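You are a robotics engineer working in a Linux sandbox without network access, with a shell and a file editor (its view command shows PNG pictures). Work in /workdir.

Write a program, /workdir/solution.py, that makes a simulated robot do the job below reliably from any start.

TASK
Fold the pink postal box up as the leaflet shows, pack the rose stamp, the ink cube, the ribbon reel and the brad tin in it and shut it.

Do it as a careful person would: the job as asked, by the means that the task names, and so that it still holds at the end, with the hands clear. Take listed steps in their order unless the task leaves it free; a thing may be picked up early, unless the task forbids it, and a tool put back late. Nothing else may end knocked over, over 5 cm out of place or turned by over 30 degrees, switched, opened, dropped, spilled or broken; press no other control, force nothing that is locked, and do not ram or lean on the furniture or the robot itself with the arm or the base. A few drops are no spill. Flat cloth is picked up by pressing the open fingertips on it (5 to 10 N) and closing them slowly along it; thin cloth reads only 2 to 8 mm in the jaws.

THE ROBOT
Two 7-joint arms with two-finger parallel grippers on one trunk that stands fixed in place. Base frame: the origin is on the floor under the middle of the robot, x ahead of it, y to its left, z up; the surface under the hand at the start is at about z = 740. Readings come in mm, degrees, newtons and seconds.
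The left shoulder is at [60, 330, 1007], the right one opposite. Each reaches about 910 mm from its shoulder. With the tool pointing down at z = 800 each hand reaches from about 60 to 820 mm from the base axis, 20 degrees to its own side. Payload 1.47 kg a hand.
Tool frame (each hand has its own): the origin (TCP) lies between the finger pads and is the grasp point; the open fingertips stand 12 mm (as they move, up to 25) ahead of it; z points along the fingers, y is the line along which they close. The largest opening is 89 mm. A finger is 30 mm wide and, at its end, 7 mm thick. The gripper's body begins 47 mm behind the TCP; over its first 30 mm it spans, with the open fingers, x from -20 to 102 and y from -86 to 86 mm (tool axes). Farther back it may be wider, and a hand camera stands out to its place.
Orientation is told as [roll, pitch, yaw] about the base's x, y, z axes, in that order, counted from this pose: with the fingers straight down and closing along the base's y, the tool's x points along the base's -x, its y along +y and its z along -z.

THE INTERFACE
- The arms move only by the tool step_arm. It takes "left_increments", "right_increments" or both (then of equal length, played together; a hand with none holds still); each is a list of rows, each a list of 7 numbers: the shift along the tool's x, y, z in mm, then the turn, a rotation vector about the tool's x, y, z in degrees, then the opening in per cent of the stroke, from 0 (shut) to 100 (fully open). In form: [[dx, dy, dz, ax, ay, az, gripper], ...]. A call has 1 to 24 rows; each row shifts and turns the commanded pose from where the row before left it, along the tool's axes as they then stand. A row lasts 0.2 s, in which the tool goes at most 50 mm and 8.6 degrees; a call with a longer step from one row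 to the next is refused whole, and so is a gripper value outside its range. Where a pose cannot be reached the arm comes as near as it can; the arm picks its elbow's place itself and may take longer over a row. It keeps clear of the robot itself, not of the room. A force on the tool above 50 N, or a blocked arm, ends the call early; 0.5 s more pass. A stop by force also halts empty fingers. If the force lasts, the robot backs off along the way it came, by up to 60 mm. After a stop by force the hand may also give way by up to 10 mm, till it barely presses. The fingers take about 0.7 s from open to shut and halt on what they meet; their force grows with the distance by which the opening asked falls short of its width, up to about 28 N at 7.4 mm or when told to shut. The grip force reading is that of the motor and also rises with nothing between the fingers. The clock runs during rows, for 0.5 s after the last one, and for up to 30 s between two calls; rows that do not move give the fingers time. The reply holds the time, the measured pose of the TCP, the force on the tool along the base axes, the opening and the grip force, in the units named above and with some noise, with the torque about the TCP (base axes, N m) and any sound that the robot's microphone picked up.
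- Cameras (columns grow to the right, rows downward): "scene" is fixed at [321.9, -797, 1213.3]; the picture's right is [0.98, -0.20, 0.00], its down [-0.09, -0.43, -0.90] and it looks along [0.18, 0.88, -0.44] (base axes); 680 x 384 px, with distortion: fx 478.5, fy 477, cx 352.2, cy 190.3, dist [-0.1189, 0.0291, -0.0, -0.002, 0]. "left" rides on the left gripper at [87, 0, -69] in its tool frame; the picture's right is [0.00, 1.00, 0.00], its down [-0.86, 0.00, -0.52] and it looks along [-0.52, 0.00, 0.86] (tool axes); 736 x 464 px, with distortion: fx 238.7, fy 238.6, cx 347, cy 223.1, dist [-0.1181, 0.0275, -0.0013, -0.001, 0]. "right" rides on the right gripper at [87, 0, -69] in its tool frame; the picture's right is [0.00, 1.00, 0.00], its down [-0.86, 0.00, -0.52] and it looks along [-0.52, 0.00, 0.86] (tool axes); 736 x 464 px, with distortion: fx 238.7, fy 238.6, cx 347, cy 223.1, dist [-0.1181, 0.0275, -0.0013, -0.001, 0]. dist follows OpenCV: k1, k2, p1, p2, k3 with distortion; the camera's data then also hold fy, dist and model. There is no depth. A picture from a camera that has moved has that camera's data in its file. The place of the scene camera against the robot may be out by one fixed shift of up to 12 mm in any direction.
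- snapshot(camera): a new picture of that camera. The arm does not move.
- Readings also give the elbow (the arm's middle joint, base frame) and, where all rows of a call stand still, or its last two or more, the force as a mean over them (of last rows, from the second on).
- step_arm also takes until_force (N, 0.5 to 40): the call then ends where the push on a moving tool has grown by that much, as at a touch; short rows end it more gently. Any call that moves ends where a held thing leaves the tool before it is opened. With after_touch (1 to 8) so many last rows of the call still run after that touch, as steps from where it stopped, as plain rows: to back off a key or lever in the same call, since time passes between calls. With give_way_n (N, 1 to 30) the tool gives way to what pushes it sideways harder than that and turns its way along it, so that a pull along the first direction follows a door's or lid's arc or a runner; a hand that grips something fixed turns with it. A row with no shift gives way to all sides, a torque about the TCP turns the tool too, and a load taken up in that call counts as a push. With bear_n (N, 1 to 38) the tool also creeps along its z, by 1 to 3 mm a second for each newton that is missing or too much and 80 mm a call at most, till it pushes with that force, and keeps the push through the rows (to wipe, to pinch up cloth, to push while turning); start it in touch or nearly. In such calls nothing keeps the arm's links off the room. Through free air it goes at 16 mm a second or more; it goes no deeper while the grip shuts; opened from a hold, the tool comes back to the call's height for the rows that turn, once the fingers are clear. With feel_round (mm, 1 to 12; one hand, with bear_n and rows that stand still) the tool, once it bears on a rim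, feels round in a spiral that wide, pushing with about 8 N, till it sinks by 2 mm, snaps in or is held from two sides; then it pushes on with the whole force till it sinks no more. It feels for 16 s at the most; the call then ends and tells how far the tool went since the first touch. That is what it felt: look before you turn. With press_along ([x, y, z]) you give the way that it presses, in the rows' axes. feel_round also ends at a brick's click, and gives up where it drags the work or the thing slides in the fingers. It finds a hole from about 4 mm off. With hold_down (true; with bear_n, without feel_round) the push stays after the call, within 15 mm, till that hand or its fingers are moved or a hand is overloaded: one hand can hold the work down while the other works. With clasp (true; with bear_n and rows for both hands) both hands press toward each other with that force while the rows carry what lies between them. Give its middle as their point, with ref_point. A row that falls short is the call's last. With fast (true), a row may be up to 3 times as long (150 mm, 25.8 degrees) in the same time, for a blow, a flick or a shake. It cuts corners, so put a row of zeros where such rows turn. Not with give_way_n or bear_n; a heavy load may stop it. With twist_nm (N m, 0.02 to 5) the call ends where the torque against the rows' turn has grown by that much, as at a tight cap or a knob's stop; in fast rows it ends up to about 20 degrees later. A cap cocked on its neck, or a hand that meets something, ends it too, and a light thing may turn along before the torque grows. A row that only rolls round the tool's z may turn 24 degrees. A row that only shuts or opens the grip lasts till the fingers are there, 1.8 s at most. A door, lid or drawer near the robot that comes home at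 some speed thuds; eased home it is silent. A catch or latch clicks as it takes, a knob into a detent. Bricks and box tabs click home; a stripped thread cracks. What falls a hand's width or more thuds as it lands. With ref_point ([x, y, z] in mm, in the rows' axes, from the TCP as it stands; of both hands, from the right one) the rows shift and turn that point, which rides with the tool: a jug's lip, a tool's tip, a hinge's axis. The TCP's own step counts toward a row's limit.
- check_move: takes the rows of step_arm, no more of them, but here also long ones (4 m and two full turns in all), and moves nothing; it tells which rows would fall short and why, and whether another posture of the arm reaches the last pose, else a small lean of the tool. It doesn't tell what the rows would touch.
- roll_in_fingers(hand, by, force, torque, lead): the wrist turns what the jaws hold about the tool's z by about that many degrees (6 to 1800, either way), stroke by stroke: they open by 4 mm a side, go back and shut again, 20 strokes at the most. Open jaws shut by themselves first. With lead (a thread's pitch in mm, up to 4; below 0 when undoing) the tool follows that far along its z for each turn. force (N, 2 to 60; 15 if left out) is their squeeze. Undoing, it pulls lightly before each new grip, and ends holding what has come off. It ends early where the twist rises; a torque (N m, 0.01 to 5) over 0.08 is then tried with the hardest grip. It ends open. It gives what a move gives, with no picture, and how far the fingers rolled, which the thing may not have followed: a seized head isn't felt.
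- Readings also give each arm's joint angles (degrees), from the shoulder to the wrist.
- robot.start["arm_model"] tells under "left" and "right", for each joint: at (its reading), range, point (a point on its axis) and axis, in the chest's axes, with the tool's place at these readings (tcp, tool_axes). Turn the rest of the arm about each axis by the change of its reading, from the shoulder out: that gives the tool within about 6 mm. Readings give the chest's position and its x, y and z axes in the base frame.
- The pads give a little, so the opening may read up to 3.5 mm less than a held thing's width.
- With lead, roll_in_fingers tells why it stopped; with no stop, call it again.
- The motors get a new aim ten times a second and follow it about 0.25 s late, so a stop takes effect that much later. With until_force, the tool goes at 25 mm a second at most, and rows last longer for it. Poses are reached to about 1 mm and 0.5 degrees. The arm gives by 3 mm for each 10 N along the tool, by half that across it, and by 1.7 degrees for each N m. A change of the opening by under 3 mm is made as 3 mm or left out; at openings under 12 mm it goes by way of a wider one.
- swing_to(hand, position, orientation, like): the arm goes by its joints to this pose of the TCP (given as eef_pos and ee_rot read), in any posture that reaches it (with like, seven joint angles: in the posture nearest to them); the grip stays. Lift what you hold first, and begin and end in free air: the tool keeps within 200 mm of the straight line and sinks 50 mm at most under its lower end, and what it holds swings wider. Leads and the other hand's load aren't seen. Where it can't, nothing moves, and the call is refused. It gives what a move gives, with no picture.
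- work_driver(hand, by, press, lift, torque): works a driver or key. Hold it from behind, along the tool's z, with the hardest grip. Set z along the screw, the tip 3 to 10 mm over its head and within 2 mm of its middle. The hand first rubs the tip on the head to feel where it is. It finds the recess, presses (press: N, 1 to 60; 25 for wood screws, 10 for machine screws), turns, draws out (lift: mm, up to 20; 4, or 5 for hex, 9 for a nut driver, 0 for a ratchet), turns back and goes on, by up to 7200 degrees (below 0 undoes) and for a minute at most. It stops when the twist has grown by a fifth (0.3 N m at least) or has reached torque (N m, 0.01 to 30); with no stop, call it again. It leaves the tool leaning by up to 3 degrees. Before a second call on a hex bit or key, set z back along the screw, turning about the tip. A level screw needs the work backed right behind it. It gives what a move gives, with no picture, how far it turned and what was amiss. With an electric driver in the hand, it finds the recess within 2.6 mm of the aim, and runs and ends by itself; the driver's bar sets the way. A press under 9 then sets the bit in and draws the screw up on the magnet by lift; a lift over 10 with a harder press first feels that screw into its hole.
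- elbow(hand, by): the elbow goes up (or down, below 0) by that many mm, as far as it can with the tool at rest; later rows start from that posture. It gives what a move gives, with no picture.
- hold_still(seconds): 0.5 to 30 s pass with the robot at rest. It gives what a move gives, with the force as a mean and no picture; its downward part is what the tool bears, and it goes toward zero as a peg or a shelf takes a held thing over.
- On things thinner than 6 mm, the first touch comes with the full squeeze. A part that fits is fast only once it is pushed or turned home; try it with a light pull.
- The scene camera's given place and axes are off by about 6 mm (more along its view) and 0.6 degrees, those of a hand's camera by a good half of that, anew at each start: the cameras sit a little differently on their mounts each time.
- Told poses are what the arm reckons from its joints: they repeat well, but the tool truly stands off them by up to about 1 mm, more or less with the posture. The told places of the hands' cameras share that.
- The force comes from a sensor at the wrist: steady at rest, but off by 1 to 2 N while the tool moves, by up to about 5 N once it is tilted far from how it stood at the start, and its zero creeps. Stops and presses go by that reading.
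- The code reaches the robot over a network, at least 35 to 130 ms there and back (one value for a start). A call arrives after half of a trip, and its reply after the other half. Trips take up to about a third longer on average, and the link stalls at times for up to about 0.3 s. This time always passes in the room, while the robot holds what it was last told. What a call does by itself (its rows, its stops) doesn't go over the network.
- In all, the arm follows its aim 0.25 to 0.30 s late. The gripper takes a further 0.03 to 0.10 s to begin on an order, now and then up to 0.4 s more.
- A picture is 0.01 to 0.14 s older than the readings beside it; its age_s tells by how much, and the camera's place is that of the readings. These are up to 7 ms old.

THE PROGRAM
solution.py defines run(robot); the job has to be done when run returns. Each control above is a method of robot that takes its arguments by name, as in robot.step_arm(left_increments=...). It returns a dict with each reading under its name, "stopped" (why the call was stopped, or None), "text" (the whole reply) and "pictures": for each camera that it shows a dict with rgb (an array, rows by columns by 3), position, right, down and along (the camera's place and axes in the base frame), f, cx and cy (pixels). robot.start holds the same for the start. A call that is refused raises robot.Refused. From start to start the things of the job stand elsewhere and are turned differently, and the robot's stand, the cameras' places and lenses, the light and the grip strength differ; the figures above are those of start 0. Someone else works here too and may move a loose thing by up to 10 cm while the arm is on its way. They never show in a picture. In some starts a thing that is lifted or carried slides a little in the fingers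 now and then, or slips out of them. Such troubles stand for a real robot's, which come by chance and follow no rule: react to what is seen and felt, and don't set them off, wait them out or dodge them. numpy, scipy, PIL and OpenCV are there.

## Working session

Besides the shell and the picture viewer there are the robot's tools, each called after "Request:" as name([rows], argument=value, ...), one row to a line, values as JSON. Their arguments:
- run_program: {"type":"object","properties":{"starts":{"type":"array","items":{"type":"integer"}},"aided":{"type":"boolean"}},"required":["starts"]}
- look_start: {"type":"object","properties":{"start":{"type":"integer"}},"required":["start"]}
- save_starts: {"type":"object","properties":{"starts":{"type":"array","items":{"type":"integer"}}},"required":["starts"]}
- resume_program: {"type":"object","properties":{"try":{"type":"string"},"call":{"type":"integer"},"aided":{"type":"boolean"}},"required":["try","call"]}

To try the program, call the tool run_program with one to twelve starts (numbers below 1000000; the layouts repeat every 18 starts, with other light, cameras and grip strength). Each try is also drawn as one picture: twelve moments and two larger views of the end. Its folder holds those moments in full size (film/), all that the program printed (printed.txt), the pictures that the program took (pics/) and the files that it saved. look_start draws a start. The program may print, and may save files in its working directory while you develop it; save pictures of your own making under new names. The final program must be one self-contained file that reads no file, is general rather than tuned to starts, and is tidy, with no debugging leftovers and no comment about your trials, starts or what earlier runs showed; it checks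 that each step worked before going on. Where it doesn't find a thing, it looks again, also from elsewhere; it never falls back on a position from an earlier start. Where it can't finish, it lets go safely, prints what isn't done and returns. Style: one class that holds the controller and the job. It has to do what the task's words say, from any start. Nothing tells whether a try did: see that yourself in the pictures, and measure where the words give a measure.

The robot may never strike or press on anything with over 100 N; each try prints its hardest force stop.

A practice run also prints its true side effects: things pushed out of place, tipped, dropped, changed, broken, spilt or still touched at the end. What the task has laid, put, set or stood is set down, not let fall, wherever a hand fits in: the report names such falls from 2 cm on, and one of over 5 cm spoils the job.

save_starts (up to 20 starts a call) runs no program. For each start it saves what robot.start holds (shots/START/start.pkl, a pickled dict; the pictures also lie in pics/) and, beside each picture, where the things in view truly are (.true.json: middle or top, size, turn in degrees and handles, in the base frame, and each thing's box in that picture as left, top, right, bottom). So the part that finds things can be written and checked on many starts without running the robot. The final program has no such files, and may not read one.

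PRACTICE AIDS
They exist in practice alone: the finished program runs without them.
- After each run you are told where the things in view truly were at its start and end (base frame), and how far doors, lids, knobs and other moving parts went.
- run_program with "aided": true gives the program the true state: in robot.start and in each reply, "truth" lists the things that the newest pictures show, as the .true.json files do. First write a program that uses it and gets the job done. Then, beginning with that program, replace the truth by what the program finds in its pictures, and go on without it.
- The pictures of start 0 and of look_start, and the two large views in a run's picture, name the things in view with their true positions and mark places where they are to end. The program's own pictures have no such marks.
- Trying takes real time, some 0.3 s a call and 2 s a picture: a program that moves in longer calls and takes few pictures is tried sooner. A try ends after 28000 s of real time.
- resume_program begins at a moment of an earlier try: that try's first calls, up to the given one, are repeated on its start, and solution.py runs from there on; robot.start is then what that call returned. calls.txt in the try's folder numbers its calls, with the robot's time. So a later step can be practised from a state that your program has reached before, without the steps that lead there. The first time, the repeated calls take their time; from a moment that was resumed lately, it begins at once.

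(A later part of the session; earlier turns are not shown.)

View /workdir/pics/t2.png

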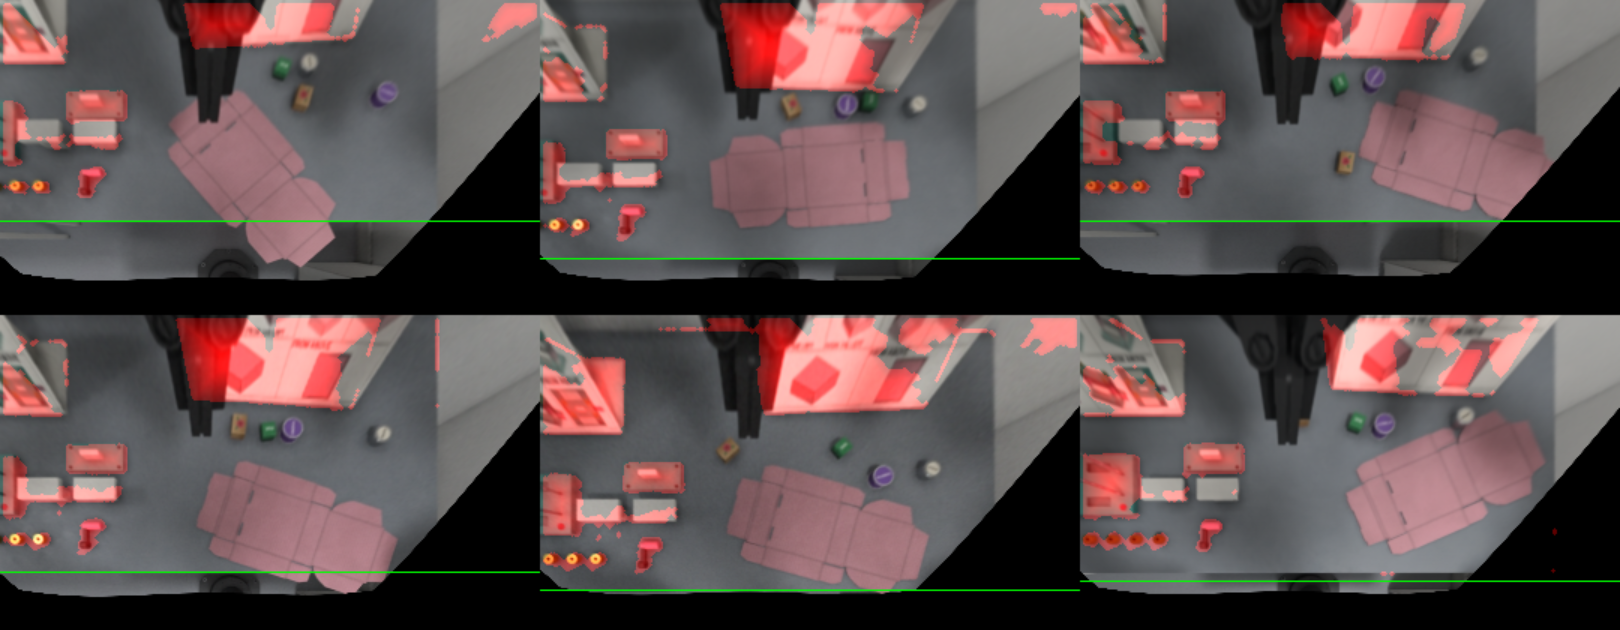

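```bash
cd /workdir; grep -h "SHORT" runs/*/printed.txt | cut -c1-330 | sort | uniq | head -5; grep -h "^STOP" runs/*/printed.txt | sed 's/row [0-9]*/row N/' | cut -c1-250 | sort | uniq -c | sort -rn | head; head -8 runs/060_start20/calls.txt | cut -c1-150; cat runs/048_start17/printed.txt | cut -c1-200 | head -12
```

```text
SHORT left 126 
SHORT left 126 , 1.0]]
SHORT left 135 , 1.0]]
SHORT left 137 
SHORT left 138 
      4 STOP stopped in row N (right hand): the force on the tool passed its limit at 50 N (the readings are from after the stop); the commanded pose is now the measured one
      2 STOP stopped in row N (right hand): the held thing left the tool; the commanded pose is now the measured one
      1 STOP stopped in row N (right hand): the force on the tool passed its limit at 60 N (the readings are from after the stop); the commanded pose is now the measured one
      1 STOP stopped in row N (right hand): the force on the tool passed its limit at 50 N (the readings are from after the stop) (hand on the other arm); the commanded pose is now the measured one
      1 STOP stopped in row N (left hand): the held thing left the tool; the commanded pose is now the measured one
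      1 STOP stopped in row N (left hand): the force on the tool passed its limit at 72 N (the readings are from after the stop); the commanded pose is now the measured one
      1 STOP stopped in row N (left hand): the force on the tool passed its limit at 69 N (the readings are from after the stop) (hand on the other arm); the commanded pose is now the measured one
      1 STOP stopped in row N (left hand): the force on the tool passed its limit at 58 N (the readings are from after the stop); the commanded pose is now the measured one
      1 STOP stopped in row N (left hand): the force on the tool passed its limit at 54 N (the readings are from after the stop); the commanded pose is now the measured one
1 1.5 s step_arm
2 1.6 s snapshot
3 1.8 s snapshot
4 5.0 s step_arm
5 5.2 s snapshot
6 5.3 s snapshot
7 8.6 s step_arm
8 8.7 s snapshot
pinch t170 l tip[-0.2 78.9 22.2] F[-0.1  0.2 -0.2] w9.6 oF[0.  0.9 0.8] |  box 414,23,742 -171 t0
tilt t171 l tip[ 0.2 82.9 22.4] F[-0.1  0.2  0.2] w9.6 oF[0.1 1.1 0.8] | bw=-2 lid=-1 box 415,25,757 -171 t11
under t172 r tip[   1.2 -302.1   27.9] F[ 0.3 -3.   1.4] w0.0 oF[-0.3  3.4  1.4] | lid=-1 box 414,27,756 -171 t10
down t174 l tip[-0.2 79.6 22.3] F[1.  0.8 5.4] w9.6 oF[-0.2 -0.7  0.9] | lid=8 lf=2 box 414,24,742 -171 t0
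96 t179 r tip[ -0.2 -64.5 221.1] F[0.1 0.5 0.9] w0.0 oF[-0.7  1.1  8.6] | bw=87 lid=10 lf=2 box 414,23,742 -171 t1
rest t182 r tip[   0.1 -249.9  142. ] F[-0.   1.   0.8] w0.0 oF[-0.5  0.6  6. ] | lid=1 lf=2 box 415,23,742 -171 t0
around t187 r tip[ 107.2 -176.   126.6] F[-0.1  0.5  0.7] w52.8 oF[-2.3  1.2  9. ] | lf=1 box 414,23,741 -171 t0
pinch t189 r tip[ 108.  -174.4  124.6] F[-0.3  0.9  1. ] w0.0 oF[1.6 0.5 6.8] | lf=1 box 414,23,742 -171 t0
48 t191 r tip[  97.7 -158.4  140.3] F[0.2 0.4 0.7] w0.0 oF[-2.1  0.8  8.2] | lf=1 box 414,23,742 -171 t0
[-0.12, 0.0, 0.02]
96 t193 r tip[  74.3 -151.8  144.5] F[-0.2  0.8  1.2] w0.0 oF[ 0.8 -0.5  5.1] | lf=1 box 414,23,742 -171 t0
[-0.18, -0.06, -0.01] [114.6, -57.8, -93.0, 123.0, -28.1, 49.2, -71.4]
```

```bash
cd /workdir; ls; ls src dev; wc -l src/* dev/*
```

```text
dev
pics
runs
shots
solution.py
src
start0
dev:
arm.py
base.py
cam.py
e.py
e_ab.py
e_shut.py
fitk.py
mock.py
off.py
reach.py
rec.py
t1.py
t2.py
topw.py

src:
a_head.py
c_vision.py
d_table.py
   82 src/a_head.py
  209 src/c_vision.py
   74 src/d_table.py
   10 dev/arm.py
  255 dev/base.py
   29 dev/cam.py
    9 dev/e.py
   24 dev/e_ab.py
   43 dev/e_shut.py
   19 dev/fitk.py
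   29 dev/mock.py
   33 dev/off.py
   23 dev/reach.py
   12 dev/rec.py
   15 dev/t1.py
   17 dev/t2.py
   16 dev/topw.py
  899 total
```

```bash
cd /workdir; cat src/a_head.py src/c_vision.py src/d_table.py
```

```text
"""Folds the pink postal box, packs the four things in it and shuts it.

Lengths are in mm, angles in degrees, forces in N. Most moves are laid out in the box
frame: its origin is on the table under the middle of the box's floor, x points away
from the robot, y toward the front wall and z up. Where the lid lies to the robot's left,
that frame is a mirror image and the two hands swap their parts.
"""
import cv2
import numpy as np
from scipy import ndimage
from scipy.spatial.transform import Rotation

X, Y, Z = np.eye(3)
HANDS = ('left', 'right')
STROKE = 88.7
TABLE = 740.0
TOOL_DOWN = np.diag([-1.0, 1.0, -1.0])

# Length, width, whether round, and the height and size of the part that is coloured.
THINGS = {
    'rose stamp': (50, 36, False, 17, 1),
    'ink cube': (35, 35, False, 17, 1),
    'ribbon reel': (50, 50, True, 16, .92),
    'brad tin': (44, 44, True, 20, .8),
}


def vec(*values):
    return np.array(values, float)


def unit(v):
    return v / np.linalg.norm(v, axis=-1, keepdims=True)


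def cos_sin(angle):
    return np.cos(np.radians(angle)), np.sin(np.radians(angle))


def turn(axis, angle):
    return Rotation.from_rotvec(np.multiply(axis, np.radians(angle))).as_matrix()


def wrap(angle, period=360):
    return (angle + period / 2) % period - period / 2


def sweep(start, end, step):
    """Even steps of at most `step` from `start` (left out) to `end`."""
    return np.linspace(start, end, int(np.ceil(abs(end - start) / step)) + 1)[1:]


def cut_pattern():
    """The blank's panels as name: (parent, point on its crease, way out, flat outline)."""
    def both(half):
        return half + [(-x, y) for x, y in half[::-1]]

    panels = {
        'floor': (None, None, None, both([(81.5, -81.5), (81.5, 81.5)])),
        'front': ('floor', (0, 81.5), Y, both([(81.5, 81.5), (81.5, 132.6)])),
        'rim': ('front', (0, 132.6), Y, both([(78.6, 132.6), (78.6, 139.4)])),
        'inner': ('rim', (0, 139.4), Y, both([(78.6, 139.4), (76.1, 188.1)])),
        'back': ('floor', (0, -81.5), -Y, both([(81.5, -132.6), (81.5, -81.5)])),
        'lid': ('back', (0, -132.6), -Y, both([(77, -285.5), (77, -132.6)])),
        'flap': ('lid', (0, -285.5), -Y, both([(61, -328.9), (73, -285.5)])),
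    }
    wall = [(81.5, -78.3), (132.5, -78.3), (132.5, 78.3), (81.5, 78.3)]
    ear = [(84, 78.3), (130.5, 78.3), (130.5, 117.5), (120.6, 137.6), (84, 137.6)]
    wing = [(77, -137.6), (77, -280), (120, -262.8), (120, -186), (114, -174),
            (107.5, -162.6), (98, -149.6), (88, -141.4)]
    for side, sx in (('near', -1), ('far', 1)):
        panels[side] = ('floor', (81.5 * sx, 0), X * sx, [(x * sx, y) for x, y in wall])
        panels[f'{side} wing'] = ('lid', (77 * sx, 0), X * sx, [(x * sx, y) for x, y in wing])
        for end, sy in (('back', -1), ('front', 1)):
            outline = [(x * sx, y * sy) for x, y in ear]
            panels[f'{side} {end} ear'] = (side, (0, 78.3 * sy), Y * sy, outline)
    return panels


PANELS = cut_pattern()



    # ------------------------------------------------------------------ the box's model

    def set_place(self, place):
        """Puts the box frame at `place`: x, y and turn in the base frame."""
        self.place = np.array(place, float)
        self.origin = vec(place[0], place[1], TABLE)
        self.axes = turn(Z, place[2]) @ np.diag([1, self.mirror, 1])

    def to_box(self, points):
        return (points - self.origin) @ self.axes

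    def to_base(self, points):
        return self.origin + np.asarray(points, float) @ self.axes.T

    def panel_frames(self):
        """For each panel, the turn and shift that take its flat outline to where it is."""
        frames = {'floor': (np.eye(3), np.zeros(3))}
        for name, (parent, crease, out, _) in list(PANELS.items())[1:]:
            axes, shift = frames[parent]
            fold, pivot = turn(np.cross(out, Z), self.angles[name]), vec(*crease, 1.5)
            frames[name] = (axes @ fold, shift + axes @ (pivot - fold @ pivot))
        return frames

    @staticmethod
    def panel_edges(name):
        """A panel's corners and edge normals, and points along its edges with their
        normals and with a mark on those that lie on a crease."""
        corners = np.array(PANELS[name][3], float)
        spans = np.roll(corners, -1, 0) - corners
        normals = unit(spans[:, ::-1] * [1, -1])
        normals *= np.sign(((corners - corners.mean(0)) * normals).sum(1))[:, None]
        creases = [(c, out[:2]) for n, (parent, c, out, _) in PANELS.items()
                   if parent and name in (n, parent)]
        rows = []
        for corner, span, normal in zip(corners, spans, normals):
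            length = np.linalg.norm(span)
            creased = any(abs(normal @ out) > .999 and abs((corner - c) @ out) < .1
                          for c, out in creases)
            for along in np.arange(3, length - 2.9, 4):
                x, y = corner + span * along / length
                tab = 3 * (name == 'inner' and normal[1] > .9 and 25 < abs(x) < 61)
                rows.append([x, y + tab, 1.5, *normal, 0, creased])
        rows = np.array(rows)
        return corners, normals, rows[:, :3], rows[:, 3:6], rows[:, 6] > 0

    def depths(self, eye, points, frames):
        """How far along the rays from `eye` to `points` (1 = there) each panel is hit."""
        depths = {}
        for name, (axes, shift) in frames.items():
            corners, normals = self.edges[name][:2]
            start, rays = (eye - shift) @ axes, (points - eye) @ axes
            face = 3.0 if start[2] > 1.5 else 0.0
            depth = (face - start[2]) / (rays[:, 2] + 1e-9)
            hits = start[:2] + rays[:, :2] * depth[:, None]
            inside = (hits @ normals.T < (corners * normals).sum(1) + .5).all(1)
            depths[name] = np.where(inside & (depth > 0), depth, np.inf)
        return depths

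    # ------------------------------------------------------------------ seeing the box

    def snap(self, hand):
        return self.develop(self.robot.snapshot(camera=hand)['pictures'][hand], hand)

    def develop(self, picture, hand):
        """Balances a picture's colours on the gripper's white body and rates them for pink."""
        if hand not in self.whites:
            body = picture['rgb'][-24:, 250:450].reshape(-1, 3).mean(0)
            self.whites[hand] = body / body.mean()
        colour = cv2.GaussianBlur((picture['rgb'] / self.whites[hand]).astype(np.float32), (0, 0), .9)
        red, green, blue = np.moveaxis(colour, 2, 0)
        pink = (red - green - .5 * np.abs(blue - green - .13 * (red - green))) / (colour.sum(2) + 15)
        return dict(picture, hand=hand, colour=colour, pink=pink)

    def camera(self, view):
        """A view's place and axes, corrected by what is known of the camera's mount."""
        axes = np.array([view['right'], view['down'], view['along']], float)
        mount = self.mounts[view['hand']]
        return view['position'] + mount[:3] @ axes, turn(mount[3:], 1) @ axes

    def project(self, view, points):
        """The pixels of base-frame points; those outside the field of view get -1000."""
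        position, axes = self.camera(view)
        x, y, z = np.moveaxis((points - position) @ axes.T, -1, 0)
        x, y = x / np.maximum(z, 1), y / np.maximum(z, 1)
        k1, k2, p1, p2, k3 = view['dist']
        r2 = x * x + y * y
        gain = 1 + r2 * (k1 + r2 * (k2 + r2 * k3))
        u = view['f'] * (x * gain + 2 * p1 * x * y + p2 * (r2 + 2 * x * x)) + view['cx']
        v = view['fy'] * (y * gain + p1 * (r2 + 2 * y * y) + 2 * p2 * x * y) + view['cy']
        return np.where(((z > 1) & (r2 < 4))[..., None], np.stack([u, v], -1), -1000)

    @staticmethod
    def sample(image, pixels, outside=np.nan):
        return cv2.remap(image, pixels.astype(np.float32), None, cv2.INTER_LINEAR,
                         borderValue=[outside] * 3)

    def borders(self, view):
        """The points of the model at which pink should end in this view: their panels,
        their flat places, their pixels and the way out of the pink in the picture."""
        eye, frames = self.to_box(self.camera(view)[0]), self.panel_frames()
        parts = []
        for name, (axes, shift) in frames.items():
            _, _, flat, normals, creased = self.edges[name]
            rays = flat - (eye - shift) @ axes
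            pixel = np.linalg.norm(rays, axis=1, keepdims=True) / view['f']
            along = np.cross(normals, Z)
            out = unit(np.cross(rays, along))
            out *= np.sign((out * normals).sum(1, keepdims=True))
            flat = flat + np.where(creased[:, None], 1.5 * out, -1.5 * Z * np.sign(rays[:, 2:]))
            fluted = ~creased & (-3 * (unit(rays) * normals).sum(1) > 2 * pixel[:, 0])
            parts.append((np.full(len(flat), name), flat, flat @ axes.T + shift,
                          out @ axes.T * pixel, along @ axes.T, fluted))
        names, flat, points, out, along, fluted = map(np.concatenate, zip(*parts))
        within = self.depths(eye, points - 4 * out, frames)
        own = np.select([names == name for name in within], list(within.values()))
        beyond = np.min(list(self.depths(eye, points + 3 * out, frames).values()), 0)
        pixels, ahead, aside = (self.project(view, self.to_base(points + step))
                                for step in (0, along, out))
        normals = (ahead - pixels)[:, ::-1] * [1, -1]
        normals *= ((aside - pixels) * normals).sum(1, keepdims=True)
        keep = (np.isfinite(own) & (own <= np.min(list(within.values()), 0))
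                & (beyond > np.where(fluted, 1.05, 1e6)) & normals.any(1)
                & (pixels > 5).all(1) & (pixels < vec(*view['pink'].shape[::-1]) - 6).all(1))
        return names[keep], flat[keep], pixels[keep], unit(normals[keep])

    def match(self, view, reach):
        """Pairs the model's border points with where pink ends within `reach` pixels."""
        names, flat, pixels, normals = self.borders(view)
        if not len(names):
            return names, flat, pixels, normals, np.zeros(0)
        steps = np.arange(-reach - 4, reach + 4.1, .5)
        line = pixels[:, None] + steps[:, None] * normals[:, None]
        pink = np.nan_to_num(self.sample(view['pink'], line))
        amount = pink * self.sample(view['colour'], line).sum(2)
        drop = np.nan_to_num(amount[:, 4:-10] - amount[:, 10:-4])
        peak = ((drop[:, 1:-1] >= np.maximum(drop[:, :-2], drop[:, 2:]))
                & (drop[:, 1:-1] > np.maximum(5, .45 * amount[:, 5:-11])) & (pink[:, 4:-12] > .06)
                & (np.minimum(pink[:, 11:-5], pink[:, 15:-1]) < .055))
        worth = peak * drop[:, 1:-1] / (1 + (steps[8:-8] / reach) ** 2)
        rows, best = np.arange(len(names)), worth.argmax(1)
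        before, top, after = (drop[rows, best + i] for i in range(3))
        offsets = steps[8 + best] + .25 * (after - before) / (2 * top - before - after + 1e-6)
        keep = peak[rows, best]
        found = pixels + offsets[:, None] * normals
        return names[keep], flat[keep], found[keep], normals[keep], offsets[keep]

    def fit(self, views, free=(), mounts=False, reaches=(10, 6, 3, 2, 2)):
        """Fits the box's place, the `free` panels' angles and, if asked, the cameras'
        mounts to the views. Returns how many border points agree with the result."""
        def load(state):
            self.set_place(state[:3])
            self.angles.update(zip(free, state[3:]))
            if mounts:
                self.mounts = dict(zip(HANDS, state[-12:].reshape(2, 6)))

        def errors(state):
            load(state)
            frames, parts = self.panel_frames(), []
            for view, (names, flat, found, normals, _) in zip(views, matches):
                points = flat.copy()
                for name in set(names):
                    points[names == name] = flat[names == name] @ frames[name][0].T + frames[name][1]
                pixels = self.project(view, self.to_base(points))
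                parts.append(((pixels - found) * normals).sum(1))
            return np.concatenate(parts)

        guess = vec(*self.place, *(self.angles[name] for name in free))
        spread = vec(10, 10, 3, *[5] * len(free))
        state = guess.copy()
        if mounts:
            state = np.r_[state, self.mounts['left'], self.mounts['right']]
            guess, spread = np.r_[guess, np.zeros(12)], np.r_[spread, ([2] * 3 + [.4] * 3) * 2]
        for reach in reaches:
            matches = [self.match(view, reach) for view in views]
            error = errors(state)
            slopes = np.stack([errors(state + d) - error for d in np.eye(len(state)) * .02], 1) / .02
            step = np.zeros(len(state))
            for _ in range(6):
                weight = 1 / (1 + ((error + slopes @ step) / (reach / 3)) ** 2)
                normal = slopes.T * weight @ slopes + np.diag(spread ** -2)
                step = np.linalg.solve(normal, (guess - state) / spread ** 2 - slopes.T * weight @ error)
            state = state + step
            load(state)
        return int((np.abs(errors(state)) < 1).sum())

    @staticmethod
    def table_grid(height, cell=4, middle=(520, 0), reach=(420, 720)):
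        """Base-frame points at a height over the table, rows along x, columns along y."""
        x, y = np.mgrid[-reach[0]:reach[0]:cell, -reach[1]:reach[1]:cell]
        return np.stack([x + middle[0], y + middle[1], np.full(x.shape, TABLE + height)], -1)

    def find_blank(self, views):
        """Searches the table for the flat blank's outline. Returns its middle and turn."""
        grid = self.table_grid(3)
        votes = np.array([self.sample(view['pink'], self.project(view, grid)) for view in views])
        pink = np.where((votes > .05).any(0), 1., np.where(np.isnan(votes).all(0), 0., -1.))
        best = (0, None)
        for yaw in range(-180, 180, 3):
            shape = np.zeros((181, 181), np.uint8)
            for *_, outline in PANELS.values():
                corners = np.array(outline) @ turn(Z, yaw)[:2, :2].T / 4 + 90
                cv2.fillPoly(shape, [np.round(corners[:, ::-1]).astype(np.int32)], 1)
            ring = cv2.dilate(shape, np.ones((9, 9))) - shape
            score = cv2.filter2D(pink, -1, (shape - 2. * ring) / (shape + 2 * ring).sum(),
                                 borderType=cv2.BORDER_CONSTANT)
            if score.max() > best[0]:
                best = (score.max(), vec(*grid.reshape(-1, 3)[score.argmax(), :2], yaw))
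        return best[1] if best[0] > .6 else None

    # ------------------------------------------------------------------ seeing the rest

    @staticmethod
    def likeness(name, colour):
        """How much each pixel has the colour of the named thing, from 0 to 1."""
        total = colour.sum(2) + 15
        red, green, blue = np.moveaxis(colour, 2, 0) / total
        if name == 'rose stamp':
            margin = np.minimum(red - blue - .1, 2 * (green - blue - .035))
        elif name == 'ink cube':
            margin = green - np.maximum(red, blue) - .035
        elif name == 'ribbon reel':
            margin = np.minimum(blue - green - .08, 2 * (red - green - .015))
        else:
            bright = total / (cv2.blur(total, (81, 81)) + 1) - 1.1
            margin = np.min([bright / 4, 3 * (red - blue), 2 * (.06 - abs(red - green)),
                             2 * (.11 - red + blue)], 0)
        return np.clip(.5 + margin / .05, 0, 1).astype(np.float32)

    def spot(self, name, views, cell=3, **area):
        """Searches the views for a thing. Returns x, y and turn, or None."""
        length, width, is_round, height, part = THINGS[name]
        grid = self.table_grid(height, cell, **area)
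        maps = [self.sample(self.likeness(name, view['colour']), self.project(view, grid), 0)
                for view in views]
        x, y = np.mgrid[-14 * 3 // cell:14 * 3 // cell + 1, -14 * 3 // cell:14 * 3 // cell + 1] * cell
        best = (.4, None)
        for yaw in [0] if is_round else range(0, 180 if length > width else 90, 3 * cell):
            c, s = cos_sin(yaw)
            outside = (np.hypot(x, y) - part * length / 2 if is_round else
                       np.maximum(abs(c * x + s * y) - length / 2, abs(c * y - s * x) - width / 2))
            inside = np.clip(.5 - outside / cell, 0, 1)
            ring = (1 - inside) * (outside < 12)
            kernel = inside / inside.sum() - 1.3 * ring / ring.sum()
            scores = np.sort([cv2.filter2D(image, -1, kernel) for image in maps], 0)[-2:].mean(0)
            if scores.max() > best[0]:
                best = (scores.max(), vec(*grid.reshape(-1, 3)[scores.argmax(), :2], yaw))
        self.score = best[0]
        return best[1]

    def map_table(self, views):
        """Finds the table's near edge and how high other things may stand on it."""
        grid = self.table_grid(0)
        flat = self.to_box(grid)
        blank = np.min(list(self.depths(1000 * Z, flat.reshape(-1, 3), self.panel_frames()).values()), 0)
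        known = ndimage.distance_transform_edt(np.isinf(blank).reshape(grid.shape[:2])) * 4 < 14
        for place in self.things.values():
            known |= np.linalg.norm(grid[..., :2] - place[:2], axis=2) < 46
        about = ~known & (ndimage.distance_transform_edt(~known) < 8)
        marks, steps = [], []
        for view in views:
            pixels = self.project(view, grid)
            clear = pixels[..., 1] < np.minimum(215 + .6 * abs(pixels[..., 0] - view['cx']), 350)
            colour = np.where(clear[..., None], self.sample(view['colour'], pixels), np.nan)
            shade = np.log(colour + 8)
            if np.isfinite(shade[about]).sum() < 300:
                continue
            odd = shade - np.nanmedian(shade[about], 0)
            slope = [np.gradient(shade, axis=axis) for axis in (0, 1)]
            marks.append(np.where(np.isnan(odd).any(2), np.nan,
                                  (np.ptp(odd, axis=2) > .16) | (odd.mean(2) > .36)
                                  | (np.hypot(*slope).max(2) > .09)))
            step = np.nan_to_num(slope[0] * (~known & (abs(grid[..., 1]) < 420))[..., None])
            steps.append(abs(step.clip(-.04, .04).mean(1)).sum(1))
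        xs = grid[:, 0, 0]
        edge = np.sort(steps, 0)[:-1].sum(0) * (xs < self.place[0] - 40)
        self.table_edge = xs[edge.argmax()]
        seen = np.isfinite(marks).sum(0)
        clutter = (np.nansum(marks, 0) > .7 * seen) & ~known & (grid[..., 0] > self.table_edge + 12)
        clutter = ndimage.binary_fill_holes(ndimage.binary_closing(clutter, iterations=2))
        clutter = ndimage.binary_opening(clutter)
        self.heights = clutter * (25 + 1.6 * 4 * ndimage.distance_transform_edt(clutter))
        self.dbg = edge
```

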